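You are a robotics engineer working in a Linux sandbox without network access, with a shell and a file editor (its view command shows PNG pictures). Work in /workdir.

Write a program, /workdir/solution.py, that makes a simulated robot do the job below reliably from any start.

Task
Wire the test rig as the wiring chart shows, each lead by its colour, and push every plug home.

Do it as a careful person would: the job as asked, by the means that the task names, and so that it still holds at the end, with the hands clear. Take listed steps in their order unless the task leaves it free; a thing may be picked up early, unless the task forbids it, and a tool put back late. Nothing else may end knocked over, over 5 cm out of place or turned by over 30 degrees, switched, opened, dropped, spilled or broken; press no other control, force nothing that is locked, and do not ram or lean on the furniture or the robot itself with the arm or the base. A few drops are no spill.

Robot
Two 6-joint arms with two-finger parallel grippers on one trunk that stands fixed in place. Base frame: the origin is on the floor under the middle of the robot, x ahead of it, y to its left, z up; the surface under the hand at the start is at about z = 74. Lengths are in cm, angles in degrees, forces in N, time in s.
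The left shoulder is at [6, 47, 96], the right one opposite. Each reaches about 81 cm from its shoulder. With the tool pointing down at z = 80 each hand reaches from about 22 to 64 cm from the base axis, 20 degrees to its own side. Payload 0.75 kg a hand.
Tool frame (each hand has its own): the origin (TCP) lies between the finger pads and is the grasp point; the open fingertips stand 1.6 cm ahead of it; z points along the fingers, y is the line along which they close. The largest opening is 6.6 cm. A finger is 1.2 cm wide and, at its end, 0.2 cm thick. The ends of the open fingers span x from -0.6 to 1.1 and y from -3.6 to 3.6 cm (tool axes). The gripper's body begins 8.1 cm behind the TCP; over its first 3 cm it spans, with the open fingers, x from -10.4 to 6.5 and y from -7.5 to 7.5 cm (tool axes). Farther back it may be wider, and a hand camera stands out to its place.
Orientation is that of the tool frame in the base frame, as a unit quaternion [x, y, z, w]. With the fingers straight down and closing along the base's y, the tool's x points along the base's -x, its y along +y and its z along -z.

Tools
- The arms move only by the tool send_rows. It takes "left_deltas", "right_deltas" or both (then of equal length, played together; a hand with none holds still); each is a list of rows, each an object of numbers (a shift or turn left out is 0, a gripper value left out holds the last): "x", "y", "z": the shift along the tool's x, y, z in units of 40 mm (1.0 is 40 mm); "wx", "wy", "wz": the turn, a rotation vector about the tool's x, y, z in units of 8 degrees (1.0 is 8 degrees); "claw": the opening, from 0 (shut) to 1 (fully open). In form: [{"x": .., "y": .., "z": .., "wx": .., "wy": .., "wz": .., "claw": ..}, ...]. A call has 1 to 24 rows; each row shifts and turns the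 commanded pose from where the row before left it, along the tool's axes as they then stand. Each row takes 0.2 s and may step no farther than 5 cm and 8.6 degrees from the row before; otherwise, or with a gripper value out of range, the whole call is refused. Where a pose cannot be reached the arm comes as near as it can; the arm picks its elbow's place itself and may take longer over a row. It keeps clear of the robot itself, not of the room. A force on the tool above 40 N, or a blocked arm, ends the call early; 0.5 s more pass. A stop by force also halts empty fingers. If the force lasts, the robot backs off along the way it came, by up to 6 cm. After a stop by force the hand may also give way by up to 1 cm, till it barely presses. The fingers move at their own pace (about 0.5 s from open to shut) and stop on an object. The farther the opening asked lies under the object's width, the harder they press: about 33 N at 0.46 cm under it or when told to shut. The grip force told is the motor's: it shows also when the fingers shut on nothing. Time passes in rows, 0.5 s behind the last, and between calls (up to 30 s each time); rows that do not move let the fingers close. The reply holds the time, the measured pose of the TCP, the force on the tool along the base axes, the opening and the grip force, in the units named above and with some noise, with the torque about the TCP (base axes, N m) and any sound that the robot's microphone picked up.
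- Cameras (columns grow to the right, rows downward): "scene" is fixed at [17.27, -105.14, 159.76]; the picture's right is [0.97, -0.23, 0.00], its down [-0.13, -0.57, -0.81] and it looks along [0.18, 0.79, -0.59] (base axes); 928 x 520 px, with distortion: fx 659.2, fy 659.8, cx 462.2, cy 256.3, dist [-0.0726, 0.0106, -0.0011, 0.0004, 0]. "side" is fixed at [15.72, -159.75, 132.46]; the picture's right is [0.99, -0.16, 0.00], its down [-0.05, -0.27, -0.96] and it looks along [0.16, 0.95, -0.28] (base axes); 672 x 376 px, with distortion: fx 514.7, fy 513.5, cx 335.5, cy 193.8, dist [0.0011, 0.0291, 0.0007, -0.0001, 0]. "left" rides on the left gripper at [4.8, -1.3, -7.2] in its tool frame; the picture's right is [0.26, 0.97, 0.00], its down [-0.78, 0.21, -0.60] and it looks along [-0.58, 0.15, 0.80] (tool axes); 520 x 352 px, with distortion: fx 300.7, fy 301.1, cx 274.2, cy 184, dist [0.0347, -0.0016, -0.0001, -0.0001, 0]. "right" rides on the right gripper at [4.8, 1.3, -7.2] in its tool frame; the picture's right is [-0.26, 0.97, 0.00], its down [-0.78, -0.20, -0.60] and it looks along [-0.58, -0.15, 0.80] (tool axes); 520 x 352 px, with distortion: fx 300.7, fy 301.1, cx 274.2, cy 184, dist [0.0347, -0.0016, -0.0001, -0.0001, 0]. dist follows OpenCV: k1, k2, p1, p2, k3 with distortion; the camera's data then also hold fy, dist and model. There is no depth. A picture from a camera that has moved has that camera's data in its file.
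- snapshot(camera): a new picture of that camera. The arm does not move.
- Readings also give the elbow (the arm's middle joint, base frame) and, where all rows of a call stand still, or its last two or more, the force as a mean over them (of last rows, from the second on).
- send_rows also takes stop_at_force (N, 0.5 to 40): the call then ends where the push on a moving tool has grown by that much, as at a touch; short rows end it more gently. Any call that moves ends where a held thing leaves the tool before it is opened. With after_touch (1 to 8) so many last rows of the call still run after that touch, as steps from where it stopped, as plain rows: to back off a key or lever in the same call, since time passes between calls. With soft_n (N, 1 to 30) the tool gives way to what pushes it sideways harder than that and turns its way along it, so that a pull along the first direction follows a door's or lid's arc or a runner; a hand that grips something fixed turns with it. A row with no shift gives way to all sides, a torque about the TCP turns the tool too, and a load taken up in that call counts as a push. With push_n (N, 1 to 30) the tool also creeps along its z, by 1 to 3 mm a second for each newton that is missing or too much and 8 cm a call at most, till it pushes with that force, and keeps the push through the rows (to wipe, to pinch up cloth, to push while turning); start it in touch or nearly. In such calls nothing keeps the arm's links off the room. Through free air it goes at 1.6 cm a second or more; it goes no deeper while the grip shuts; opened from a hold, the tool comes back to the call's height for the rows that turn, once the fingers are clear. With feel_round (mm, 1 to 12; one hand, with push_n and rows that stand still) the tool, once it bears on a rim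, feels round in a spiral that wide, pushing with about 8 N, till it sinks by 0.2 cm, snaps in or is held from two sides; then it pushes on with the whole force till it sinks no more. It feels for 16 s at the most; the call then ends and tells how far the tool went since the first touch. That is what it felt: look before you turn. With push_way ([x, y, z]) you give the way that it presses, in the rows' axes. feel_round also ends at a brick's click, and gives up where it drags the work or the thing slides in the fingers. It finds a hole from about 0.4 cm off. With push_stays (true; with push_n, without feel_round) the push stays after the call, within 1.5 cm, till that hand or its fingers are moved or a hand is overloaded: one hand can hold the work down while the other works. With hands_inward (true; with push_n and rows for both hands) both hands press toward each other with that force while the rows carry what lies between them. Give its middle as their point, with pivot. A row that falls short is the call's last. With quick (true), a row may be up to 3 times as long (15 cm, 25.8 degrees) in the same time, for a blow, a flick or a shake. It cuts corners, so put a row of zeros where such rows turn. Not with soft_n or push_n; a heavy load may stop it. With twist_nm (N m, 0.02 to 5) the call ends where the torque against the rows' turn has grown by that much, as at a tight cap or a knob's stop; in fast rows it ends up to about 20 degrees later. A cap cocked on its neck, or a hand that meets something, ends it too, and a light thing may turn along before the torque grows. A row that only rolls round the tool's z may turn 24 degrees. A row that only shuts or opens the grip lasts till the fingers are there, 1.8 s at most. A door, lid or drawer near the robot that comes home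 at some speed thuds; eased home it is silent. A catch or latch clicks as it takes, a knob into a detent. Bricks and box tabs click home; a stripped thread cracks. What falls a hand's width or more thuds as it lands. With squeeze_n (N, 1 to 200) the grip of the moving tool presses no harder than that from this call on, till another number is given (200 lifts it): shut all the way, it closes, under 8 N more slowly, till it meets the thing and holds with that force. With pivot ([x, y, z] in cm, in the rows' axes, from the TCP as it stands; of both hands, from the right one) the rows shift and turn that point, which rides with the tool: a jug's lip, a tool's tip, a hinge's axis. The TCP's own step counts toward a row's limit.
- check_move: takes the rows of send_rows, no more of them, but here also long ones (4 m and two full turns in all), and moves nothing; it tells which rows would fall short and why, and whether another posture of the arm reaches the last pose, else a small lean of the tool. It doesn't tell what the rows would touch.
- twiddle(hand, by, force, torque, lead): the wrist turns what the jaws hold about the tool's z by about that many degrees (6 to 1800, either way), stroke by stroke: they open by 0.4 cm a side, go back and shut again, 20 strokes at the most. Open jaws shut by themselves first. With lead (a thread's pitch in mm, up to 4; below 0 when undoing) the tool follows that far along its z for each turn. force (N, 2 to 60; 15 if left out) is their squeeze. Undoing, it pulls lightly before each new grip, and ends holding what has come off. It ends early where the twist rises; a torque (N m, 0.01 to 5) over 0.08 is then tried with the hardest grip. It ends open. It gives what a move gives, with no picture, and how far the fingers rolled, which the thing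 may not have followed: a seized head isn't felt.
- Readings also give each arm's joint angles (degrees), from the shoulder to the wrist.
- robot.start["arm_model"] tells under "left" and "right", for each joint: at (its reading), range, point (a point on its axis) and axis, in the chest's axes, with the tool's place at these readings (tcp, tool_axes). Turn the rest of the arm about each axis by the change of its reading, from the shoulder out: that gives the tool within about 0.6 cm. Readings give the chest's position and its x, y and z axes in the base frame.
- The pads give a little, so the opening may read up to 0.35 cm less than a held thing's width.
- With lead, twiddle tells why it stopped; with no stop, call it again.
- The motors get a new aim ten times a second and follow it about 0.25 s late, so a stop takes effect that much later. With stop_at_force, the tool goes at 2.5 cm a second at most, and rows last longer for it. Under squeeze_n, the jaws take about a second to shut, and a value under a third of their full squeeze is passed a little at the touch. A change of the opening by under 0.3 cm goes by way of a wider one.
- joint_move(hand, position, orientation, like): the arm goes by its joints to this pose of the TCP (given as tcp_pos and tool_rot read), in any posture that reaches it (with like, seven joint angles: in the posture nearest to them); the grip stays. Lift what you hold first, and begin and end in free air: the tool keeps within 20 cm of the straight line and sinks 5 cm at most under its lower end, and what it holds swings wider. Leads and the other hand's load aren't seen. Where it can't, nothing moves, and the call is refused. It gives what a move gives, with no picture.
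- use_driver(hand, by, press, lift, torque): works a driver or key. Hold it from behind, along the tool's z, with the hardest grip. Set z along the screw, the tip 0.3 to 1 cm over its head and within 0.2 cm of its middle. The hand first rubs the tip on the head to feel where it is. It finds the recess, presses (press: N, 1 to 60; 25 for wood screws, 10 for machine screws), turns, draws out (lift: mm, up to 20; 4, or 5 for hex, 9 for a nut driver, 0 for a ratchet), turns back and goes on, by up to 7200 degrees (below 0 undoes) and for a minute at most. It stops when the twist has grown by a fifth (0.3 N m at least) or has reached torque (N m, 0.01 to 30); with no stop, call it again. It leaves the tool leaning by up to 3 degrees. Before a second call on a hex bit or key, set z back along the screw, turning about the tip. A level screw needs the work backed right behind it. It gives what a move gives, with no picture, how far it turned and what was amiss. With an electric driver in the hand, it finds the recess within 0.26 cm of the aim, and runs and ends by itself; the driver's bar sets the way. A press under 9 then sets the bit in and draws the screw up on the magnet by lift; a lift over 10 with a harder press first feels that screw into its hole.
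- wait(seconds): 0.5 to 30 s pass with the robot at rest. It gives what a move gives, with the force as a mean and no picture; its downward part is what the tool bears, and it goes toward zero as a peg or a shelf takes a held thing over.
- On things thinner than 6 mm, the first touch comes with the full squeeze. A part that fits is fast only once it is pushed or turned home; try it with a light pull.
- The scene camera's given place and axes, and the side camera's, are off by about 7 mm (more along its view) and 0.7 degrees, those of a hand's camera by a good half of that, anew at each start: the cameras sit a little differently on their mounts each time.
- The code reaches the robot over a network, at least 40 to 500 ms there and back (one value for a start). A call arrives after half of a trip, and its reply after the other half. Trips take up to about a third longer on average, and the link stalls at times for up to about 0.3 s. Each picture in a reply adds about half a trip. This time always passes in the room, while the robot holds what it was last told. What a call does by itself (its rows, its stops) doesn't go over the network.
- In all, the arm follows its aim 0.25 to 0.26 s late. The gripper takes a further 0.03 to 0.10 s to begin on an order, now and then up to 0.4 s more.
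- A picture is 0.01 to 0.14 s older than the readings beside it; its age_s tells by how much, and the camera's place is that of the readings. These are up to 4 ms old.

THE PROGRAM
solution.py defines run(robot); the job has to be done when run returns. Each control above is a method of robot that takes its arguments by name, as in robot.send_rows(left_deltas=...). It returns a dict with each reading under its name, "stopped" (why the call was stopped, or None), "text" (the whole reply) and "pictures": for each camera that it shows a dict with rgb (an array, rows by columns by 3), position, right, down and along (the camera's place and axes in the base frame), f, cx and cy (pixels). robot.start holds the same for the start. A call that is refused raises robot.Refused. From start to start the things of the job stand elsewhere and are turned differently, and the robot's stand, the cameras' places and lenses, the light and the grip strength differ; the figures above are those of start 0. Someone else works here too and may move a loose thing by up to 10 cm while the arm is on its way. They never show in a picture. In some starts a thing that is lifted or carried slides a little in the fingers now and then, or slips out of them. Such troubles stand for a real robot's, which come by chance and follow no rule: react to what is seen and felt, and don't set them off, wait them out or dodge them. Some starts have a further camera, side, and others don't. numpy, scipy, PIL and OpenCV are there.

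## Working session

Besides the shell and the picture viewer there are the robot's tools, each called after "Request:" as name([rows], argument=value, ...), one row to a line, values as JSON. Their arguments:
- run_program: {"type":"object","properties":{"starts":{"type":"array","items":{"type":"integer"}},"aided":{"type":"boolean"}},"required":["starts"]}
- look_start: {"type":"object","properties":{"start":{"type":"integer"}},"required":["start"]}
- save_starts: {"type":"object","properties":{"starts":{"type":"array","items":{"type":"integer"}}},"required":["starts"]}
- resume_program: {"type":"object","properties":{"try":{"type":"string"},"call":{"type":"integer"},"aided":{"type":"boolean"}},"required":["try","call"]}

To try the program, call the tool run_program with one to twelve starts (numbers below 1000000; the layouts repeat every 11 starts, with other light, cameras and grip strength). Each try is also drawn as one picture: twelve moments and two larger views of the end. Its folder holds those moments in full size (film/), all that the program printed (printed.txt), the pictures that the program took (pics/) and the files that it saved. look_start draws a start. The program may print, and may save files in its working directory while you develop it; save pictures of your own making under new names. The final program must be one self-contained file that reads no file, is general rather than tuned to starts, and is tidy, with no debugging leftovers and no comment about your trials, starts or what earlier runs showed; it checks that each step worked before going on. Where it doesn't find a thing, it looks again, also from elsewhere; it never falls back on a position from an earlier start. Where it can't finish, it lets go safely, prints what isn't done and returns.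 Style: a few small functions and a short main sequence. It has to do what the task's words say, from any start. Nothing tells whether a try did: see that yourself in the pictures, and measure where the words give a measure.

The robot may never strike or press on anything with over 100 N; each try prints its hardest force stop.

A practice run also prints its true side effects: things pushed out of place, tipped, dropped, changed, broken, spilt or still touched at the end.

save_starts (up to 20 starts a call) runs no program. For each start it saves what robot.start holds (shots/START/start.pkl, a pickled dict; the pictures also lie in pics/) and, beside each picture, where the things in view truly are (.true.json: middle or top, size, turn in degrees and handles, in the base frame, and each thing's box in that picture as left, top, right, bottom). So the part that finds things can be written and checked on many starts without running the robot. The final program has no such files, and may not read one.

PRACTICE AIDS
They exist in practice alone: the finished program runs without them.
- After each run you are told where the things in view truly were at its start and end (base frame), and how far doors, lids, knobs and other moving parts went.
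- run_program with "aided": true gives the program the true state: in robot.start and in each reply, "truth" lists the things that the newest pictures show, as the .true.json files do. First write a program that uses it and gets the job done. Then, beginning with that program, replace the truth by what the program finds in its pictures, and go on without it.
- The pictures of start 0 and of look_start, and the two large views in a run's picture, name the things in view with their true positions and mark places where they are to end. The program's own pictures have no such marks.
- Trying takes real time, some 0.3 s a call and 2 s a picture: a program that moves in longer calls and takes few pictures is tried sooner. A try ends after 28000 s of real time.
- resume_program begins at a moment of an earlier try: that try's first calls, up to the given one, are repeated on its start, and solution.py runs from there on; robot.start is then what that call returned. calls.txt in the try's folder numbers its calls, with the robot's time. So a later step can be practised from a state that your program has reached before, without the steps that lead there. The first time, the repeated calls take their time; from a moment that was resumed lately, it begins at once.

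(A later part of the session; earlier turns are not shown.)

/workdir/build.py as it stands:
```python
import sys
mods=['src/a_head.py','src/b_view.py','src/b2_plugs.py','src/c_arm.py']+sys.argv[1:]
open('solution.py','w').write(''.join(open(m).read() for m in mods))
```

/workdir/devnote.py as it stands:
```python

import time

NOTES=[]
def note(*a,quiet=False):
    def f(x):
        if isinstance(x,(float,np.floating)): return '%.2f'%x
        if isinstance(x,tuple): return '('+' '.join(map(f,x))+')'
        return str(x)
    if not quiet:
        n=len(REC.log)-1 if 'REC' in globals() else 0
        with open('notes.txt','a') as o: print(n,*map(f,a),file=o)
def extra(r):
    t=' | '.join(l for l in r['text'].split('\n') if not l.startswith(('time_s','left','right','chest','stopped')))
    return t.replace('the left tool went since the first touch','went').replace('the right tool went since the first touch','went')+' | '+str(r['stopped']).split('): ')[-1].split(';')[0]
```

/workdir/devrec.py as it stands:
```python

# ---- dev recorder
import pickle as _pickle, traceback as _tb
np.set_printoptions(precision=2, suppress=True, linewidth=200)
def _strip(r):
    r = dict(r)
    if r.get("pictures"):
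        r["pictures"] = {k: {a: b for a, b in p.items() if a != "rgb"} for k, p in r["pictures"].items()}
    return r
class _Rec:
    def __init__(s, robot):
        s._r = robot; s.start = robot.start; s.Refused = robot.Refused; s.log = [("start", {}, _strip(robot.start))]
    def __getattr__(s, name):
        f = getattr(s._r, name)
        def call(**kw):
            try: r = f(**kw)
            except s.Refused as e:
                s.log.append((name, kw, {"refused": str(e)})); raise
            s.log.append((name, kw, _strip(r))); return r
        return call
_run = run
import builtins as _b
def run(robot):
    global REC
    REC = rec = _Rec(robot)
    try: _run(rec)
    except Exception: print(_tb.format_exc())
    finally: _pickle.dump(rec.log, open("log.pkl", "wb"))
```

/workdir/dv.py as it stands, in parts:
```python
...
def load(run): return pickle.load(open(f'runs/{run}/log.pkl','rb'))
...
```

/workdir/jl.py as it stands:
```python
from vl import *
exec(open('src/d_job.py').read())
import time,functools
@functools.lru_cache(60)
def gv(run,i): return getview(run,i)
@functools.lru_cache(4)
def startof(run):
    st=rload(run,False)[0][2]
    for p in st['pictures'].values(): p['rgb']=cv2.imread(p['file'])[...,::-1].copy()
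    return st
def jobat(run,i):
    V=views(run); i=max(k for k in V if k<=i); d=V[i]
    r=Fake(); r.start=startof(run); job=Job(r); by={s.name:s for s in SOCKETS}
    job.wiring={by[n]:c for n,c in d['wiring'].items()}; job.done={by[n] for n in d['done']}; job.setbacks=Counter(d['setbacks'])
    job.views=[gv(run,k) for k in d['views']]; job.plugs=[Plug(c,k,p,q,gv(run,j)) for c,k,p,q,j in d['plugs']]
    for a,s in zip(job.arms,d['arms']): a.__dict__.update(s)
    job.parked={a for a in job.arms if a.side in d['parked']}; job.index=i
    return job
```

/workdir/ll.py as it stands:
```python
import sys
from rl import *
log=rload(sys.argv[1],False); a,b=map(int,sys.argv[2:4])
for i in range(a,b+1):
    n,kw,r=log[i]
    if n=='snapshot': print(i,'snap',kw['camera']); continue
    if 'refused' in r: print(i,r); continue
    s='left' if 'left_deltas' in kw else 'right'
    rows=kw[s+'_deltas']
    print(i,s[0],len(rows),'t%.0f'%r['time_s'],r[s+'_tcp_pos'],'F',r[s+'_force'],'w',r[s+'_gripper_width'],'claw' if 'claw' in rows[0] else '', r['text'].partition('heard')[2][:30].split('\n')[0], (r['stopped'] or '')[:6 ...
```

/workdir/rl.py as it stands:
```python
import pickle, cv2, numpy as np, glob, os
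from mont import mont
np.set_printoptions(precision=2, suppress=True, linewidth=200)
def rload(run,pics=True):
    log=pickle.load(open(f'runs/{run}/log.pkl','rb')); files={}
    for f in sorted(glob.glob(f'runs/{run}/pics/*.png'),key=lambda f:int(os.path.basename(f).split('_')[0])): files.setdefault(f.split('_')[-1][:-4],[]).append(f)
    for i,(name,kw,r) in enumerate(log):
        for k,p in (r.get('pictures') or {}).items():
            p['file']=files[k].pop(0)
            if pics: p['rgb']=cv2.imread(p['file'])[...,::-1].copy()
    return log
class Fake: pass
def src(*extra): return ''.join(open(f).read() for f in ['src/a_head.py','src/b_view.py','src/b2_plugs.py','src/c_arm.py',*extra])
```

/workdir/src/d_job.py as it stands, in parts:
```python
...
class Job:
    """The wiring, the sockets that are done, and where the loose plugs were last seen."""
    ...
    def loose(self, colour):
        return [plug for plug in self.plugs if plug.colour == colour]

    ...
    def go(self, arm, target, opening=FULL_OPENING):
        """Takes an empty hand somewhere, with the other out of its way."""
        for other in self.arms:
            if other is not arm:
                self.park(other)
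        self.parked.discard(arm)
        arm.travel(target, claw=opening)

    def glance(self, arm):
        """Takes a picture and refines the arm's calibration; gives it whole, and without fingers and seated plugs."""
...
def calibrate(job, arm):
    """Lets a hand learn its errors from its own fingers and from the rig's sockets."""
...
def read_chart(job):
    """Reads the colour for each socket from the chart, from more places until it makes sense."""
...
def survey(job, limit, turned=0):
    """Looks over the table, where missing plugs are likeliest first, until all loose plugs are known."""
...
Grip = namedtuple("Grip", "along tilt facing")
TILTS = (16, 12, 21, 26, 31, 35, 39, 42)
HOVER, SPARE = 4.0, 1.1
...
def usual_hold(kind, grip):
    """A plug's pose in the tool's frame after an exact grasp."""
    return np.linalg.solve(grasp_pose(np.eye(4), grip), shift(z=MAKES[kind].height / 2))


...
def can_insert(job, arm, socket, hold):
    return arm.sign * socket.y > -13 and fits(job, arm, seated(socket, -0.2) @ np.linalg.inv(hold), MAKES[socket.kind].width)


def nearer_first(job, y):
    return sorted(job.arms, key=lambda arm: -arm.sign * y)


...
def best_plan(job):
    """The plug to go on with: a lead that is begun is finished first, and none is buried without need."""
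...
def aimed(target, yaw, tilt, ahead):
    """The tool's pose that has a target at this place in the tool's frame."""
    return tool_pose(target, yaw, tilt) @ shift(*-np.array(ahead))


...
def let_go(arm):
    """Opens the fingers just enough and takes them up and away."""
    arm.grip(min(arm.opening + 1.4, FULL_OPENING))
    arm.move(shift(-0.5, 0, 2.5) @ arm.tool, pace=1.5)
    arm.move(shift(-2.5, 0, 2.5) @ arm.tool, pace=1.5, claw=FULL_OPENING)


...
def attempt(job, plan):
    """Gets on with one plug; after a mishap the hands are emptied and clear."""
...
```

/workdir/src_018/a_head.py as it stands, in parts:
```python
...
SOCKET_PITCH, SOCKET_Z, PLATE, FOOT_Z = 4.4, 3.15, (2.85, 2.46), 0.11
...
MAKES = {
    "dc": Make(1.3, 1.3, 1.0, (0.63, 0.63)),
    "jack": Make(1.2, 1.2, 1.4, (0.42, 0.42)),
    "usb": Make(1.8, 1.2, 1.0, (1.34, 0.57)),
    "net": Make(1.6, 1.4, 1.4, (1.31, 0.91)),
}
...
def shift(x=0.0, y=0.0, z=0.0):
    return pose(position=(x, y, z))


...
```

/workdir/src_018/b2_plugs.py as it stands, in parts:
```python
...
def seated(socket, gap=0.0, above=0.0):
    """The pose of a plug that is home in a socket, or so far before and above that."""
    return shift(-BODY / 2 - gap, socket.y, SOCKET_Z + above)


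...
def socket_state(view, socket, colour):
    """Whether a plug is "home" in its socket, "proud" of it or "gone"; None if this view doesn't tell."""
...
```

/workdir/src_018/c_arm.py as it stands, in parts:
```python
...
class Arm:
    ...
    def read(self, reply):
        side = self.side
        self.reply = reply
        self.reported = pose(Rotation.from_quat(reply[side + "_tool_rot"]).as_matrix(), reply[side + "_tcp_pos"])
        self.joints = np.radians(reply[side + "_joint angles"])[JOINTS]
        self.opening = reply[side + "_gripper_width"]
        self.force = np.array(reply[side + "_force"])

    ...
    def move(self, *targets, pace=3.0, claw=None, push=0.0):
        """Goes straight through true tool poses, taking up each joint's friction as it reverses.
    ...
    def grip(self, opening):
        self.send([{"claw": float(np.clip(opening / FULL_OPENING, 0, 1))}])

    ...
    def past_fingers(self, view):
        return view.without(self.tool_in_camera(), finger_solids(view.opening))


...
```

View /workdir/v/a.png

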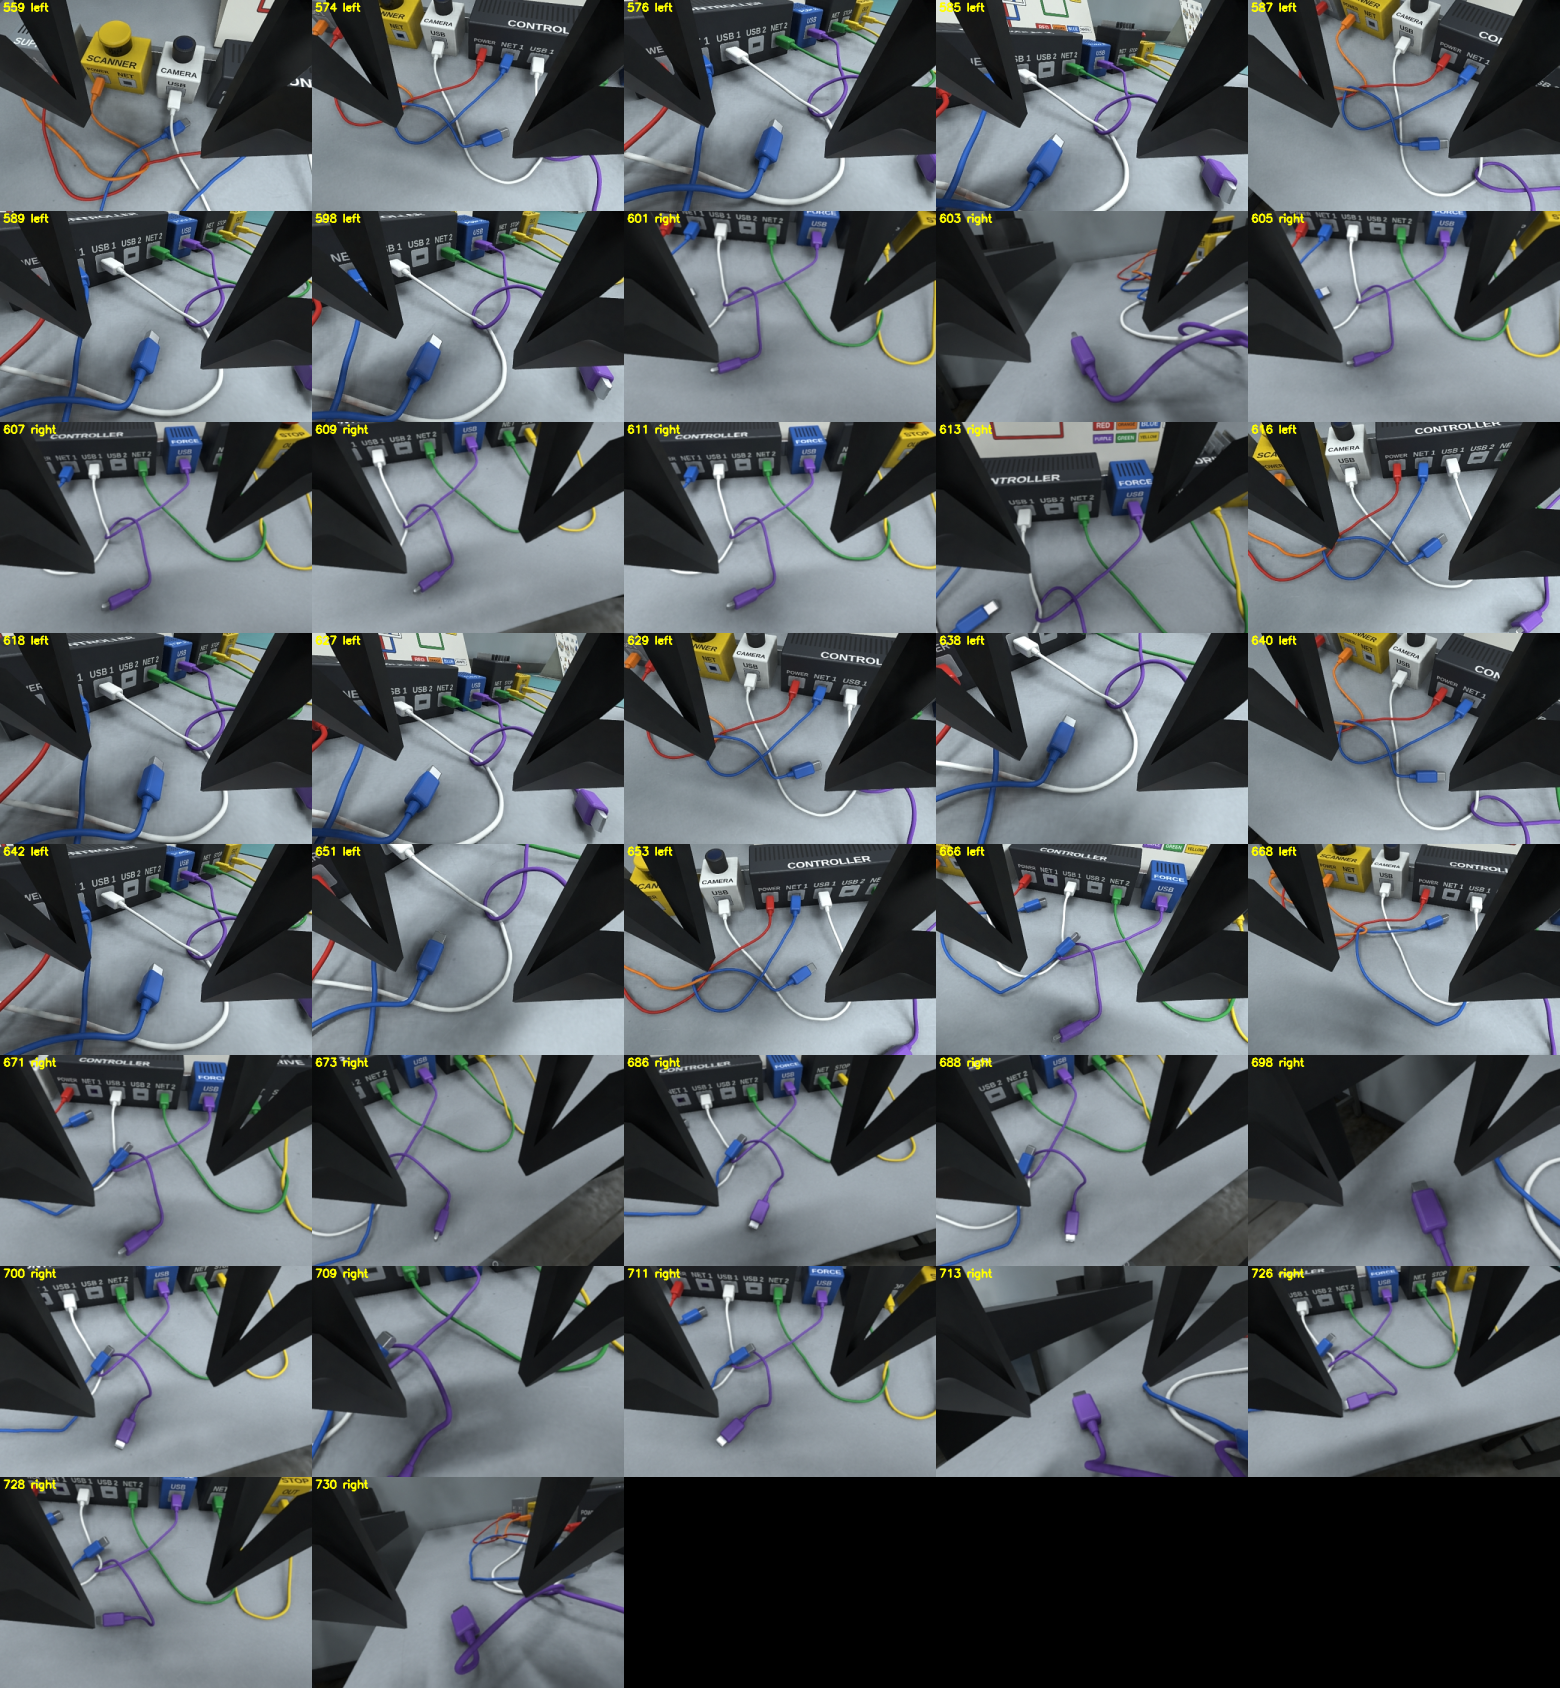

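```bash
cd /workdir && cat > x20.py <<'E'

def tru(arm, colour):
    r = arm.robot.snapshot(camera="scene")
    r2 = arm.robot.snapshot(camera=arm.side)
    return [(t.get("middle"), t.get("turn", t.get("turned"))) for t in r2["truth"] if colour + " plug" in str(t.get("name"))] or r2["truth"][:2]

def run(robot):
    job = Job(robot)
    for arm in job.arms:
        calibrate(job, arm)
    job.wiring = read_chart(job)
    survey(job, 12)
    colour = {0: "red", 1: "white", 2: "blue"}[int(robot.start["left_tcp_pos"][0] * 100) % 3]
    job.plugs = job.loose(colour)
    keep = job.wiring
    job.wiring = {s: c for s, c in keep.items() if c == colour}
    while not job.done:
        attempt(job, best_plan(job))
    socket = next(iter(job.done))
    ways = [(arm, usual_hold(socket.kind, Grip(-0.4, tilt, False))) for tilt in TILTS for arm in nearer_first(job, socket.y)]
    job.done.clear()
    arm, hold = next(way for way in ways if can_insert(job, way[0], socket, way[1]))
    tool = seated(socket) @ np.linalg.inv(hold)
    W = MAKES[socket.kind].width
    def show(tag):
        job.go(arm, aimed((-1.5, socket.y - 2.2, SOCKET_Z), 0, 14, (-4, 0, 10)))
        pic, view = job.glance(arm)
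        note(tag, socket_state(arm.past_fingers(pic), socket, colour), tru(arm, colour))
    def grab():
        job.go(arm, shift(-1, 0, HOVER) @ tool, W + SPARE)
        for above in (1.2, 0):
            arm.move(shift(z=above) @ tool, pace=0.8)
        arm.grip(0)
    show("home")
    for pull in (0.2, 0.35, 0.5, 0.65, 0.8, 1.0):
        grab()
        x0 = arm.tool[0, 3]
        for d in np.arange(0.1, pull + 0.01, 0.15):
            arm.move(shift(-d) @ tool, pace=0.1)
            note(" pull", d, arm.tool[0, 3] - x0, arm.force, arm.reply["text"].partition("heard")[2][:30].split("\n")[0])
        let_go(arm)
        show("after %.2f" % pull)
        grab()
        x0 = arm.tool[0, 3]
        for force, ahead in ((6, 0.2), (10, 0.5), (14, 0.9), (0, 0.6)):
            arm.move(shift(ahead * pull) @ tool, pace=0.3, push=force)
            note(" push", force, arm.tool[0, 3] - x0, arm.force, arm.reply["text"].partition("heard")[2][:30].split("\n")[0])
        let_go(arm)
        show("pressed")
E
python - <<'E'
from rl import *
for s in range(11):
    try: print(s,int(rload(f'003_start{s}',False)[0][2]['left_tcp_pos'][0]*100)%3,end='; ')
    except Exception as e: print(e)
E
python build.py src/d_job.py x20.py devnote.py devrec.py
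```

```text
not enough values to unpack (expected 3, got 2)
not enough values to unpack (expected 3, got 2)
not enough values to unpack (expected 3, got 2)
not enough values to unpack (expected 3, got 2)
not enough values to unpack (expected 3, got 2)
not enough values to unpack (expected 3, got 2)
not enough values to unpack (expected 3, got 2)
not enough values to unpack (expected 3, got 2)
not enough values to unpack (expected 3, got 2)
not enough values to unpack (expected 3, got 2)
not enough values to unpack (expected 3, got 2)
```

```bash
cd /workdir && python - <<'E'
import glob,pickle
for s in range(11):
    for f in sorted(glob.glob(f'runs/*_start{s}/log.pkl'))[::-1]:
        l=pickle.load(open(f,'rb'))
        if len(l[0])==3: print(s,int(l[0][2]['left_tcp_pos'][0]*100)%3,end='; '); break
E
ls shots 2>/dev/null | head -3; head -c 600 shots/*/pics/*scene.true.json 2>/dev/null | head -30
```

```text
0 1; 1 0; 2 1; 3 2; 7 2; 10 0; 0
1
10
==> shots/0/pics/000_scene.true.json <==
{"time_s": 0.0, "things": [{"name": "red lead", "centre": [36.0, 39.3, 74.3], "corners": [[28.7, 42.0, 74.2], [28.9, 36.4, 74.2], [45.9, 36.4, 74.6], [45.8, 42.6, 74.6]], "top_z": 74.6, "box": [373, 183, 421, 203]}, {"name": "red plug", "centre": [48.0, 42.7, 74.6], "size": [1.3, 1.3, 4.8], "yaw": -89.0, "tilt": 90, "foot_top_z": [74.0, 75.3], "box": [443, 176, 459, 182]}, {"name": "red plug", "centre": [48.2, 36.5, 74.6], "size": [1.3, 1.3, 4.8], "yaw": -89.0, "tilt": 90, "foot_top_z": [74.0, 75.3], "box": [450, 188, 465, 194]}, {"name": "orange lead", "centre": [35.6, 17.8, 74.7], "corners":
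==> shots/1/pics/000_scene.true.json <==
{"time_s": 0.0, "things": [{"name": "red lead", "centre": [33.1, 37.8, 74.3], "corners": [[25.6, 40.0, 74.2], [26.2, 34.4, 74.2], [43.3, 35.7, 74.6], [42.7, 41.9, 74.6]], "top_z": 74.6, "box": [344, 170, 418, 199]}, {"name": "red plug", "centre": [44.9, 42.1, 74.6], "size": [1.3, 1.3, 4.8], "yaw": -85.0, "tilt": 90, "foot_top_z": [74.0, 75.3], "box": [409, 165, 427, 173]}, {"name": "red plug", "centre": [45.5, 35.9, 74.6], "size": [1.3, 1.3, 4.8], "yaw": -85.0, "tilt": 90, "foot_top_z": [74.0, 75.3], "box": [418, 176, 436, 185]}, {"name": "orange lead", "centre": [37.8, 18.1, 74.8], "corners":
==> shots/10/pics/000_scene.true.json <==
{"time_s": 0.0, "things": [{"name": "red lead", "centre": [37.9, 40.7, 74.3], "corners": [[30.5, 38.7, 74.2], [47.4, 36.6, 74.6], [48.1, 42.8, 74.6], [31.0, 44.3, 74.2]], "top_z": 74.6, "box": [375, 162, 444, 185]}, {"name": "red plug", "centre": [50.3, 42.6, 74.6], "size": [1.3, 1.3, 4.8], "yaw": -96.0, "tilt": 90, "foot_top_z": [74.0, 75.3], "box": [443, 158, 462, 164]}, {"name": "red plug", "centre": [49.6, 36.4, 74.6], "size": [1.3, 1.3, 4.8], "yaw": -96.0, "tilt": 90, "foot_top_z": [74.0, 75.3], "box": [452, 171, 466, 178]}, {"name": "orange lead", "centre": [36.9, 7.8, 74.5], "corners": 
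==> shots/11/pics/000_scene.true.json <==
{"time_s": 0.0, "things": [{"name": "red lead", "centre": [36.0, 39.3, 74.3], "corners": [[28.7, 42.0, 74.2], [28.9, 36.4, 74.2], [45.9, 36.4, 74.6], [45.8, 42.6, 74.6]], "top_z": 74.6, "box": [382, 161, 452, 183]}, {"name": "red plug", "centre": [48.0, 42.7, 74.6], "size": [1.3, 1.3, 4.8], "yaw": -89.0, "tilt": 90, "foot_top_z": [74.0, 75.3], "box": [448, 157, 465, 163]}, {"name": "red plug", "centre": [48.2, 36.5, 74.6], "size": [1.3, 1.3, 4.8], "yaw": -89.0, "tilt": 90, "foot_top_z": [74.0, 75.3], "box": [451, 170, 469, 176]}, {"name": "orange lead", "centre": [35.6, 17.7, 74.7], "corners":
==> shots/12/pics/000_scene.true.json <==
{"time_s": 0.0, "things": [{"name": "red lead", "centre": [33.1, 37.8, 74.3], "corners": [[25.6, 40.0, 74.2], [26.2, 34.4, 74.2], [43.3, 35.7, 74.6], [42.7, 41.9, 74.6]], "top_z": 74.6, "box": [390, 154, 458, 173]}, {"name": "red plug", "centre": [44.9, 42.1, 74.6], "size": [1.3, 1.3, 4.8], "yaw": -85.0, "tilt": 90, "foot_top_z": [74.0, 75.3], "box": [455, 151, 472, 157]}, {"name": "red plug", "centre": [45.5, 35.9, 74.6], "size": [1.3, 1.3, 4.8], "yaw": -85.0, "tilt": 90, "foot_top_z": [74.0, 75.3], "box": [458, 163, 476, 169]}, {"name": "orange lead", "centre": [37.8, 18.1, 74.8], "corners":
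==> shots/13/pics/000_scene.true.json <==
{"time_s": 0.0, "things": [{"name": "red lead", "centre": [37.5, 41.0, 74.4], "corners": [[30.4, 43.1, 74.2], [30.2, 37.5, 74.2], [46.5, 39.6, 74.6], [47.9, 45.0, 74.6]], "top_z": 74.6, "box": [488, 150, 560, 169]}, {"name": "red plug", "centre": [50.2, 45.3, 74.6], "size": [1.3, 1.3, 4.8], "yaw": -82.0, "tilt": 90, "foot_top_z": [74.0, 75.3], "box": [559, 156, 578, 162]}, {"name": "red plug", "centre": [48.7, 40.0, 74.6], "size": [1.3, 1.3, 4.8], "yaw": -80.0, "tilt": 90, "foot_top_z": [74.0, 75.3], "box": [550, 165, 569, 172]}, {"name": "orange lead", "centre": [31.5, 15.1, 74.3], "corners":
==> shots/14/pics/000_scene.true.json <==
{"time_s": 0.0, "things": [{"name": "red lead", "centre": [34.0, 35.4, 74.4], "corners": [[26.7, 33.5, 74.3], [29.8, 28.8, 74.6], [43.7, 38.5, 74.6], [40.4, 43.8, 74.6]], "top_z": 74.6, "box": [404, 175, 475, 211]}, {"name": "red plug", "centre": [42.3, 44.9, 74.6], "size": [1.3, 1.3, 4.8], "yaw": -59.0, "tilt": 90, "foot_top_z": [74.0, 75.3], "box": [460, 169, 477, 178]}, {"name": "red plug", "centre": [45.6, 39.7, 74.6], "size": [1.3, 1.3, 4.8], "yaw": -58.0, "tilt": 90, "foot_top_z": [74.0, 75.3], "box": [475, 179, 491, 188]}, {"name": "orange lead", "centre": [33.7, 14.4, 74.3], "corners":
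==> shots/15/pics/000_scene.true.json <==
{"time_s": 0.0, "things": [{"name": "red lead", "centre": [28.0, 47.7, 74.3], "corners": [[20.3, 48.5, 74.2], [35.3, 40.4, 74.6], [38.2, 45.9, 74.6], [22.8, 53.5, 74.2]], "top_z": 74.6, "box": [447, 136, 500, 170]}, {"name": "red plug", "centre": [40.2, 44.9, 74.6], "size": [1.3, 1.3, 4.8], "yaw": -117.0, "tilt": 90, "foot_top_z": [74.0, 75.3], "box": [500, 158, 513, 167]}, {"name": "red plug", "centre": [37.3, 39.4, 74.6], "size": [1.3, 1.3, 4.8], "yaw": -117.0, "tilt": 90, "foot_top_z": [74.0, 75.3], "box": [488, 170, 502, 178]}, {"name": "orange lead", "centre": [27.4, 25.8, 74.4], "corners
==> shots/16/pics/000_scene.true.json <==
{"time_s": 0.0, "things": [{"name": "red lead", "centre": [27.7, 41.5, 74.3], "corners": [[20.3, 43.6, 74.2], [20.9, 38.0, 74.2], [37.9, 39.4, 74.6], [37.3, 45.6, 74.6]], "top_z": 74.6, "box": [370, 169, 443, 193]}, {"name": "red plug", "centre": [39.5, 45.8, 74.6], "size": [1.3, 1.3, 4.8], "yaw": -84.0, "tilt": 90, "foot_top_z": [74.0, 75.3], "box": [437, 164, 454, 172]}, {"name": "red plug", "centre": [40.1, 39.6, 74.6], "size": [1.3, 1.3, 4.8], "yaw": -84.0, "tilt": 90, "foot_top_z": [74.0, 75.3], "box": [443, 176, 461, 183]}, {"name": "orange lead", "centre": [27.9, 16.3, 74.5], "corners":
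==> shots/17/pics/000_scene.true.json <==
{"time_s": 0.0, "things": [{"name": "red lead", "centre": [34.5, 52.2, 74.3], "corners": [[26.8, 52.4, 74.2], [42.4, 45.4, 74.6], [44.8, 51.1, 74.6], [29.0, 57.6, 74.2]], "top_z": 74.6, "box": [425, 143, 493, 174]}, {"name": "red plug", "centre": [46.9, 50.2, 74.6], "size": [1.3, 1.3, 4.8], "yaw": -113.0, "tilt": 90, "foot_top_z": [74.0, 75.3], "box": [493, 159, 509, 168]}, {"name": "red plug", "centre": [44.4, 44.5, 74.6], "size": [1.3, 1.3, 4.8], "yaw": -113.0, "tilt": 90, "foot_top_z": [74.0, 75.3], "box": [481, 171, 499, 180]}, {"name": "orange lead", "centre": [31.5, 16.3, 74.4], "corners
==> shots/18/pics/000_scene.true.json <==
{"time_s": 0.0, "things": [{"name": "red lead", "centre": [35.5, 49.0, 74.3], "corners": [[27.8, 48.6, 74.2], [43.9, 42.8, 74.6], [45.9, 48.7, 74.6], [29.6, 54.0, 74.2]], "top_z": 74.6, "box": [467, 152, 524, 181]}, {"name": "red plug", "centre": [48.0, 48.0, 74.6], "size": [1.3, 1.3, 4.8], "yaw": -109.0, "tilt": 90, "foot_top_z": [74.0, 75.3], "box": [523, 167, 537, 175]}, {"name": "red plug", "centre": [46.0, 42.1, 74.6], "size": [1.3, 1.3, 4.8], "yaw": -109.0, "tilt": 90, "foot_top_z": [74.0, 75.3], "box": [515, 179, 529, 187]}, {"name": "orange lead", "centre": [29.0, 13.9, 74.3], "corners
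==> shots/19/pics/000_scene.true.json <==
{"time_s": 0.0, "things": [{"name": "red lead", "centre": [27.8, 52.1, 74.3], "corners": [[20.2, 53.0, 74.2], [35.2, 44.8, 74.6], [38.0, 50.3, 74.6], [22.8, 58.0, 74.2]], "top_z": 74.6, "box": [333, 107, 404, 152]}, {"name": "red plug", "centre": [40.0, 49.2, 74.6], "size": [1.3, 1.3, 4.8], "yaw": -118.0, "tilt": 90, "foot_top_z": [74.0, 75.3], "box": [390, 98, 407, 108]}, {"name": "red plug", "centre": [37.1, 43.7, 74.6], "size": [1.3, 1.3, 4.8], "yaw": -118.0, "tilt": 90, "foot_top_z": [74.0, 75.3], "box": [403, 113, 419, 123]}, {"name": "orange lead", "centre": [33.7, 23.7, 74.3], "corners"
==> shots/2/pics/000_scene.true.json <==
{"time_s": 0.0, "things": [{"name": "red lead", "centre": [37.5, 41.0, 74.4], "corners": [[30.4, 43.1, 74.2], [30.2, 37.5, 74.2], [46.5, 39.6, 74.6], [47.9, 45.0, 74.6]], "top_z": 74.6, "box": [349, 166, 416, 195]}, {"name": "red plug", "centre": [50.2, 45.3, 74.6], "size": [1.3, 1.3, 4.8], "yaw": -82.0, "tilt": 90, "foot_top_z": [74.0, 75.3], "box": [415, 161, 432, 169]}, {"name": "red plug", "centre": [48.7, 40.0, 74.6], "size": [1.3, 1.3, 4.8], "yaw": -80.0, "tilt": 90, "foot_top_z": [74.0, 75.3], "box": [415, 171, 432, 179]}, {"name": "orange lead", "centre": [31.5, 15.1, 74.3], "corners":
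==> shots/3/pics/000_scene.true.json <==
{"time_s": 0.0, "things": [{"name": "red lead", "centre": [34.0, 35.4, 74.4], "corners": [[26.7, 33.5, 74.3], [29.8, 28.8, 74.6], [43.7, 38.5, 74.6], [40.4, 43.8, 74.6]], "top_z": 74.6, "box": [288, 218, 343, 282]}, {"name": "red plug", "centre": [42.3, 44.9, 74.6], "size": [1.3, 1.3, 4.8], "yaw": -59.0, "tilt": 90, "foot_top_z": [74.0, 75.3], "box": [309, 204, 319, 219]}, {"name": "red plug", "centre": [45.6, 39.7, 74.6], "size": [1.3, 1.3, 4.8], "yaw": -58.0, "tilt": 90, "foot_top_z": [74.0, 75.3], "box": [341, 206, 350, 221]}, {"name": "orange lead", "centre": [33.7, 14.4, 74.3], "corners":
==> shots/4/pics/000_scene.true.json <==
{"time_s": 0.0, "things": [{"name": "red lead", "centre": [28.0, 47.7, 74.3], "corners": [[20.3, 48.5, 74.2], [35.3, 40.4, 74.6], [38.2, 45.9, 74.6], [22.8, 53.5, 74.2]], "top_z": 74.6, "box": [441, 132, 503, 153]}, {"name": "red plug", "centre": [40.2, 44.9, 74.6], "size": [1.3, 1.3, 4.8], "yaw": -117.0, "tilt": 90, "foot_top_z": [74.0, 75.3], "box": [503, 151, 518, 160]}, {"name": "red plug", "centre": [37.3, 39.4, 74.6], "size": [1.3, 1.3, 4.8], "yaw": -117.0, "tilt": 90, "foot_top_z": [74.0, 75.3], "box": [493, 164, 507, 173]}, {"name": "orange lead", "centre": [27.4, 25.8, 74.4], "corners
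```

```bash
cd /workdir && python - <<'E'
s=open('x20.py').read()
a=s.index('def tru'); b=s.index('def run')
s=s[:a]+'''def tru(arm, colour):
    t = REC.log[-1][2]["truth"]
    t = t["things"] if isinstance(t, dict) else t
    return [(x["centre"], x["yaw"], x.get("tilt")) for x in t if x["name"] == colour + " plug" and x["centre"][2] > 76]

'''+s[b:]
open('x20.py','w').write(s)
E
python build.py src/d_job.py x20.py devnote.py devrec.py
```

```text
(no output)
```

Request:
run_program(starts=[0,1,3], aided=true)

```text
start 0: the program ran to its end; ended at 262 s after 218 calls; force stops 0; side effects: none; picture: runs/019_start0/film.png
truly, at the start (base frame, cm): red lead middle [36.0, 39.3, 74.3]; red plug middle [48.0, 42.7, 74.6], turned -89.0 degrees; red plug middle [48.2, 36.5, 74.6], turned -89.0 degrees; orange lead middle [35.6, 17.8, 74.7]; orange plug middle [47.8, 17.9, 74.6], turned -101.0 degrees; orange plug middle [46.6, 11.8, 74.6], turned -101.0 degrees; blue lead middle [26.2, 18.0, 74.2]; blue plug middle [36.3, 25.8, 74.7], turned -67.0 degrees; blue plug middle [38.7, 20.1, 74.7], turned -67.0 degrees; white lead middle [34.0, -6.0, 74.3]; white plug middle [46.5, -5.1, 74.6], turned -100.0 degrees; white plug middle [45.4, -11.2, 74.6], turned -100.0 degrees; purple lead middle [39.1, 7.8, 74.3]; purple plug middle [51.6, 6.4, 74.6], turned -111.0 degrees; purple plug middle [49.4, 0.6, 74.6], turned -111.0 degrees; green lead middle [36.4, -37.9, 74.3]
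truly, at the end (base frame, cm): red lead middle [36.0, 39.3, 74.3]; red plug middle [48.0, 42.7, 74.6], turned -89.0 degrees; red plug middle [48.2, 36.5, 74.6], turned -89.0 degrees; orange lead middle [35.6, 17.8, 74.7]; orange plug middle [47.7, 17.9, 74.6], turned -100.0 degrees; orange plug middle [46.6, 11.8, 74.6], turned -101.0 degrees; blue lead middle [26.2, 18.0, 74.2]; blue plug middle [36.3, 25.8, 74.7], turned -67.0 degrees; blue plug middle [38.7, 20.1, 74.7], turned -67.0 degrees; white lead middle [40.6, 7.5, 74.4]; white plug middle [52.9, 18.4, 74.6], turned -65.0 degrees; white plug middle [46.6, -8.7, 74.6], turned -153.0 degrees; purple lead middle [39.1, 7.8, 74.3]; purple plug middle [51.6, 6.4, 74.6], turned -111.0 degrees; purple plug middle [49.4, 0.6, 74.6], turned -111.0 degrees; green lead middle [36.4, -37.9, 74.3]

start 1: the program ran to its end; ended at 244 s after 212 calls; force stops 0; side effects: none; picture: runs/019_start1/film.png
truly, at the start (base frame, cm): red lead middle [33.1, 37.8, 74.3]; red plug middle [44.9, 42.1, 74.6], turned -85.0 degrees; red plug middle [45.5, 35.9, 74.6], turned -85.0 degrees; orange lead middle [37.8, 18.1, 74.8]; orange plug middle [50.1, 19.4, 74.6], turned -99.0 degrees; orange plug middle [49.1, 13.2, 74.6], turned -99.0 degrees; blue lead middle [29.7, 17.3, 74.3]; blue plug middle [41.8, 21.0, 74.7], turned -87.0 degrees; blue plug middle [42.1, 14.8, 74.7], turned -87.0 degrees; white lead middle [34.2, -5.6, 74.4]; white plug middle [47.0, -6.9, 74.6], turned -110.0 degrees; white plug middle [44.1, -12.6, 74.6], turned -108.0 degrees; purple lead middle [33.7, -1.0, 74.4]; purple plug middle [44.1, 6.1, 74.6], turned -73.0 degrees; purple plug middle [46.0, 0.2, 74.6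], turned -72.0 degrees; green lead middle [34.8, -38.9, 74.3]
truly, at the end (base frame, cm): red lead middle [37.7, 39.3, 74.3]; red plug middle [52.0, 37.1, 74.6], turned -107.0 degrees; red plug middle [45.7, 35.7, 74.6], turned -74.0 degrees; orange lead middle [37.8, 18.1, 74.8]; orange plug middle [50.1, 19.4, 74.6], turned -99.0 degrees; orange plug middle [49.1, 13.2, 74.6], turned -99.0 degrees; blue lead middle [29.7, 17.3, 74.3]; blue plug middle [41.8, 21.0, 74.7], turned -87.0 degrees; blue plug middle [42.1, 14.8, 74.7], turned -87.0 degrees; white lead middle [34.2, -5.6, 74.4]; white plug middle [47.0, -6.9, 74.6], turned -110.0 degrees; white plug middle [44.1, -12.6, 74.6], turned -108.0 degrees; purple lead middle [33.7, -1.0, 74.4]; purple plug middle [44.1, 6.1, 74.6], turned -73.0 degrees; purple plug middle [46.0, 0.2, 74.6], turned -72.0 degrees; green lead middle [34.8, -38.9, 74.3]

start 3: the program ran to its end; ended at 349 s after 214 calls; force stops 0; side effects: none; picture: runs/019_start3/film.png
truly, at the start (base frame, cm): red lead middle [34.0, 35.4, 74.4]; red plug middle [42.3, 44.9, 74.6], turned -59.0 degrees; red plug middle [45.6, 39.7, 74.6], turned -58.0 degrees; orange lead middle [33.7, 14.4, 74.3]; orange plug middle [44.4, 17.5, 74.6], turned -70.0 degrees; orange plug middle [46.5, 11.7, 74.6], turned -70.0 degrees; blue lead middle [29.1, 31.9, 74.4]; blue plug middle [41.9, 33.2, 74.7], turned -97.0 degrees; blue plug middle [40.7, 27.0, 74.7], turned -99.0 degrees; white lead middle [35.6, -5.9, 74.3]; white plug middle [47.4, -1.8, 74.6], turned -86.0 degrees; white plug middle [47.9, -8.0, 74.6], turned -86.0 degrees; purple lead middle [27.2, 9.1, 74.3]; purple plug middle [39.8, 8.7, 74.6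], turned -106.0 degrees; purple plug middle [38.0, 2.7, 74.6], turned -106.0 degrees; green lead middle [34.8, -21.3, 74.3]
truly, at the end (base frame, cm): red lead middle [34.0, 35.5, 74.4]; red plug middle [42.3, 44.9, 74.6], turned -58.0 degrees; red plug middle [45.6, 39.7, 74.6], turned -57.0 degrees; orange lead middle [33.7, 14.4, 74.3]; orange plug middle [44.4, 17.5, 74.6], turned -70.0 degrees; orange plug middle [46.5, 11.7, 74.6], turned -70.0 degrees; blue lead middle [33.7, 32.3, 75.0]; blue plug middle [49.0, 30.8, 77.2], turned -91.0 degrees; blue plug middle [40.7, 26.8, 74.7], turned -93.0 degrees; white lead middle [35.6, -5.9, 74.3]; white plug middle [47.4, -1.8, 74.6], turned -86.0 degrees; white plug middle [47.9, -8.0, 74.6], turned -86.0 degrees; purple lead middle [27.2, 9.1, 74.3]; purple plug middle [39.8, 8.7, 74.6], turned -106.0 degrees; purple plug middle [38.0, 2.7, 74.6], turned -106.0 degrees; green lead middle [34.8, -21.3, 74.3]
```

```bash
cd /workdir; for s in 0 1 3; do echo == $s; grep -E " (seat|home|after|pressed|pull|push) " runs/019_start$s/notes.txt | awk '/ pull /{p=$0; if ($0 ~ /:/) print; next} / push /{ if ($0 ~ /:/) print; next} /after/{print p} {print}' | sed 's/ socket//' | cut -c1-110; done
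```

```text
== 0
62 seat CAMERA 1 47 1.00 0.99 [-0.13  0.01  0.03] -0.41 15.08
64 seat CAMERA 1 47 1.00 0.98 [-0.2   0.02  0.01] -0.25 19.62
64 home home [([53.7, 18.3, 77.3], -90.0, 88)]
74 seat CAMERA 1 47 1.00 0.98 [-0.17  0.02  0.01] 0.33 19.72
69  pull 0.10 0.01 [ 5.5 -3.5 -2. ] 
74 after 0.20 home [([53.7, 18.3, 77.2], -89.0, 89)]
87 seat CAMERA 1 46 0.98 0.98 [-0.1   0.03  0.04] -0.18 19.86
87 pressed home [([53.8, 18.3, 77.2], -90.0, 89)]
98 seat CAMERA 1 47 1.00 0.98 [-0.13  0.02  0.04] 0.02 19.71
93  pull 0.25 -0.00 [15.9 -8.9 -7.2] 
98 after 0.35 home [([53.8, 18.3, 77.2], -90.0, 90)]
111 seat CAMERA 1 47 1.00 0.98 [-0.05  0.01  0.03] -0.33 19.60
111 pressed home [([53.8, 18.3, 77.2], -90.0, 90)]
123 seat CAMERA 1 47 1.00 0.99 [-0.22  0.06  0.05] 0.43 19.71
118  pull 0.40 -0.16 [ 10.8  -6.1 -10.1] 
123 after 0.50 home [([53.6, 18.3, 77.2], -89.0, 90)]
136 seat CAMERA 1 47 1.00 0.99 [-0.12  0.02  0.04] -0.25 19.70
136 pressed home [([53.8, 18.3, 77.2], -90.0, 91)]
144  pull 0.55 -0.63 [12. -7. -9.] 
149 after 0.65 gone []
162 pressed gone []
171  pull 0.70 -0.53 [ 9.5 -5.7 -3.7] 
176 after 0.80 gone []
189 pressed gone []
200  pull 1.00 -0.98 [ 9.  -5.9 -3.8] 
205 after 1.00 gone []
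218 pressed gone []
== 1
56 seat SUPPLY 2 42 0.95 0.99 [-0.01 -0.01  0.03] -1.03 16.04
58 seat SUPPLY 2 40 0.91 0.99 [ 0.02 -0.    0.04] -1.69 20.06
58 home home [([53.8, 37.3, 77.2], -90.0, 89)]
68 seat SUPPLY 2 41 0.93 0.99 [-0.06 -0.    0.02] -2.43 20.05
63  pull 0.10 -0.11 [14.8 -3.4 -7.9] 
68 after 0.20 home [([53.7, 37.3, 77.2], -91.0, 89)]
81 seat SUPPLY 2 38 0.86 0.99 [0.04 0.01 0.02] -1.55 19.98
81 pressed home [([53.8, 37.3, 77.2], -90.0, 90)]
92 seat SUPPLY 2 40 0.91 0.99 [-0.03  0.01  0.01] -2.43 20.13
87  pull 0.25 -0.01 [ 9.1 -2.1 -7.7] 
92 after 0.35 home [([53.8, 37.3, 77.2], -91.0, 90)]
105 seat SUPPLY 2 39 0.89 0.99 [ 0.02 -0.    0.03] -1.47 20.04
105 pressed home [([53.8, 37.3, 77.2], -90.0, 90)]
112  pull 0.40 -0.71 [ 8.1 -2.5 -4.1] 
117 after 0.50 gone [([53.1, 37.7, 76.4], -100.0, 108)]
130 pressed gone [([53.2, 37.3, 76.8], -91.0, 101)]
138  pull 0.55 -0.31 [  8.6  -3.2 -11.4] 
143 after 0.65 gone []
156 pressed gone []
165  pull 0.70 -0.52 [ 5.3 -0.9 -4.1] 
170 after 0.80 gone []
183 pressed gone []
194  pull 1.00 -0.62 [ 7.8 -1.4 -4.3] 
199 after 1.00 gone []
212 pressed gone []
== 3
58 seat SCANNER 2 41 0.98 0.99 [ 0.06 -0.04  0.01] -0.35 15.62
60 seat SCANNER 2 43 1.00 0.99 [ 0.02 -0.01  0.04] 0.30 19.88
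60 home home [([49.0, 30.8, 77.3], -90.0, 89)]
70 seat SCANNER 2 42 1.00 0.99 [-0.02 -0.    0.03] -0.98 19.45
65  pull 0.10 -0.00 [-1.5  0.5 -9.2] 
70 after 0.20 home [([49.0, 30.8, 77.2], -91.0, 89)]
83 seat SCANNER 2 43 1.00 0.99 [ 0.01 -0.01  0.02] -0.09 19.60
83 pressed home [([49.0, 30.8, 77.2], -90.0, 89)]
94 seat SCANNER 2 42 0.95 0.99 [0.02 0.03 0.03] -1.09 19.72
89  pull 0.25 -0.04 [ 11.2  -7.1 -13.1] 
94 after 0.35 home [([49.0, 30.9, 77.2], -91.0, 89)]
107 seat SCANNER 2 40 0.95 0.99 [ 0.04 -0.03 -0.  ] -0.28 19.66
107 pressed home [([49.0, 30.8, 77.2], -90.0, 90)]
119 seat SCANNER 2 40 0.95 0.98 [-0.09  0.01  0.01] -0.39 19.74
114  pull 0.40 -0.17 [ 17.2  -7.  -12.5] 
119 after 0.50 home [([48.9, 30.8, 77.2], -91.0, 90)]
132 seat SCANNER 2 40 0.98 0.99 [ 0.05 -0.02  0.01] 0.35 19.92
132 pressed home [([49.0, 30.8, 77.2], -90.0, 90)]
145 seat SCANNER 2 42 0.98 0.99 [-0.65  0.04 -0.02] 0.09 19.76
140  pull 0.55 -0.64 [11.1 -4.1 -9.2] 
145 after 0.65 proud [([48.3, 30.8, 77.2], -90.0, 90)]
158 seat SCANNER 2 42 1.00 0.99 [-0.02  0.    0.02] -0.17 19.69
158 pressed home [([49.0, 30.8, 77.2], -90.0, 90)]
166  pull 0.55 -0.96 [ 6.2 -3.4 -5.4] : pop
172 seat SCANNER 2 38 0.95 0.99 [-0.7   0.08  0.02] -5.32 19.56
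167  pull 0.70 -0.69 [-9.3  3.8  5.8] 
172 after 0.80 proud [([48.3, 31.0, 77.2], -96.0, 90)]
179  push 14 0.61 [-18.   3.  -3.] : snap
185 seat SCANNER 2 38 0.93 0.99 [-0.03  0.02 -0.02] 0.38 19.72
185 pressed home [([48.9, 30.8, 77.2], -90.0, 91)]
194  pull 0.70 -0.97 [ 7.2 -3.1 -8.1] : pop
201 seat SCANNER 2 40 0.95 0.99 [-0.8   0.12  0.03] -5.77 19.60
196  pull 1.00 -0.80 [-0.4 -1.2  6.1] 
201 after 1.00 proud [([48.2, 31.1, 77.2], -96.0, 90)]
208  push 14 0.84 [-22.3   3.5   0.9] : snap
214 seat SCANNER 2 42 0.98 0.98 [-0.06 -0.01  0.02] -0.10 19.73
214 pressed home [([49.0, 30.8, 77.2], -91.0, 91)]
```

```bash
cd /workdir; python - <<'E'
from rl import *
for run in ['018_start%d'%s for s in range(4)]+['019_start%d'%s for s in (0,1,3)]:
    log=rload(run,False)
    print(run,[(i,r['text'].partition('heard')[2][2:30].split('\n')[0]) for i,(n,k,r) in enumerate(log) if 'heard' in r.get('text','') and r['text'].partition('heard')[2][2:30].split('\n')[0]!='snap'], sum('snap' in r.get('text','').partition('heard')[2][:30] for n,k,r in log))
E
grep -h " seat " runs/018_start*/notes.txt | sed 's/[][]/ /g' | awk '{print $9, $12, $3,$5,$1,$6,$7,$13}' | sort -n | head -20
```

```text
018_start0 [] 14
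018_start1 [] 14
018_start2 [(469, 'pop'), (665, 'pop')] 16
018_start3 [] 14
019_start0 [(145, 'pop')] 1
019_start1 [(113, 'pop')] 1
019_start3 [(166, 'pop'), (194, 'pop')] 3
-0.49 -2.15 CONTROLLER 4 577 7 0.16 18.67
-0.44 4.59 CONTROLLER 1 303 10 0.22 25.52
-0.29 1.09 CONTROLLER 5 443 37 0.80 25.83
-0.27 6.99 CAMERA 1 868 44 0.94 19.53
-0.25 0.98 SCANNER 1 817 34 0.81 16.44
-0.24 0.26 SCANNER 1 866 30 0.70 19.65
-0.24 6.38 CAMERA 1 821 44 0.94 19.74
-0.23 -1.40 SCANNER 1 409 34 0.94 15.93
-0.21 0.31 DRIVE 1 306 46 0.98 25.77
-0.21 1.91 CONTROLLER 3 763 45 1.00 20.23
-0.2 -0.26 CONTROLLER 3 283 45 1.00 15.47
-0.2 -0.72 CONTROLLER 3 506 47 1.00 19.45
-0.2 1.76 CONTROLLER 3 638 42 1.00 21.84
-0.18 -0.03 SUPPLY 2 432 41 0.95 14.07
-0.16 -0.03 CONTROLLER 3 601 45 1.00 26.28
-0.15 -0.61 CONTROLLER 3 509 46 1.00 26.27
-0.15 1.02 CONTROLLER 3 870 47 1.00 19.97
-0.14 -1.41 FORCE 1 584 44 0.96 17.93
-0.14 -3.89 CONTROLLER 1 174 34 0.79 15.93
-0.13 -0.63 CONTROLLER 3 593 46 1.00 26.40
```

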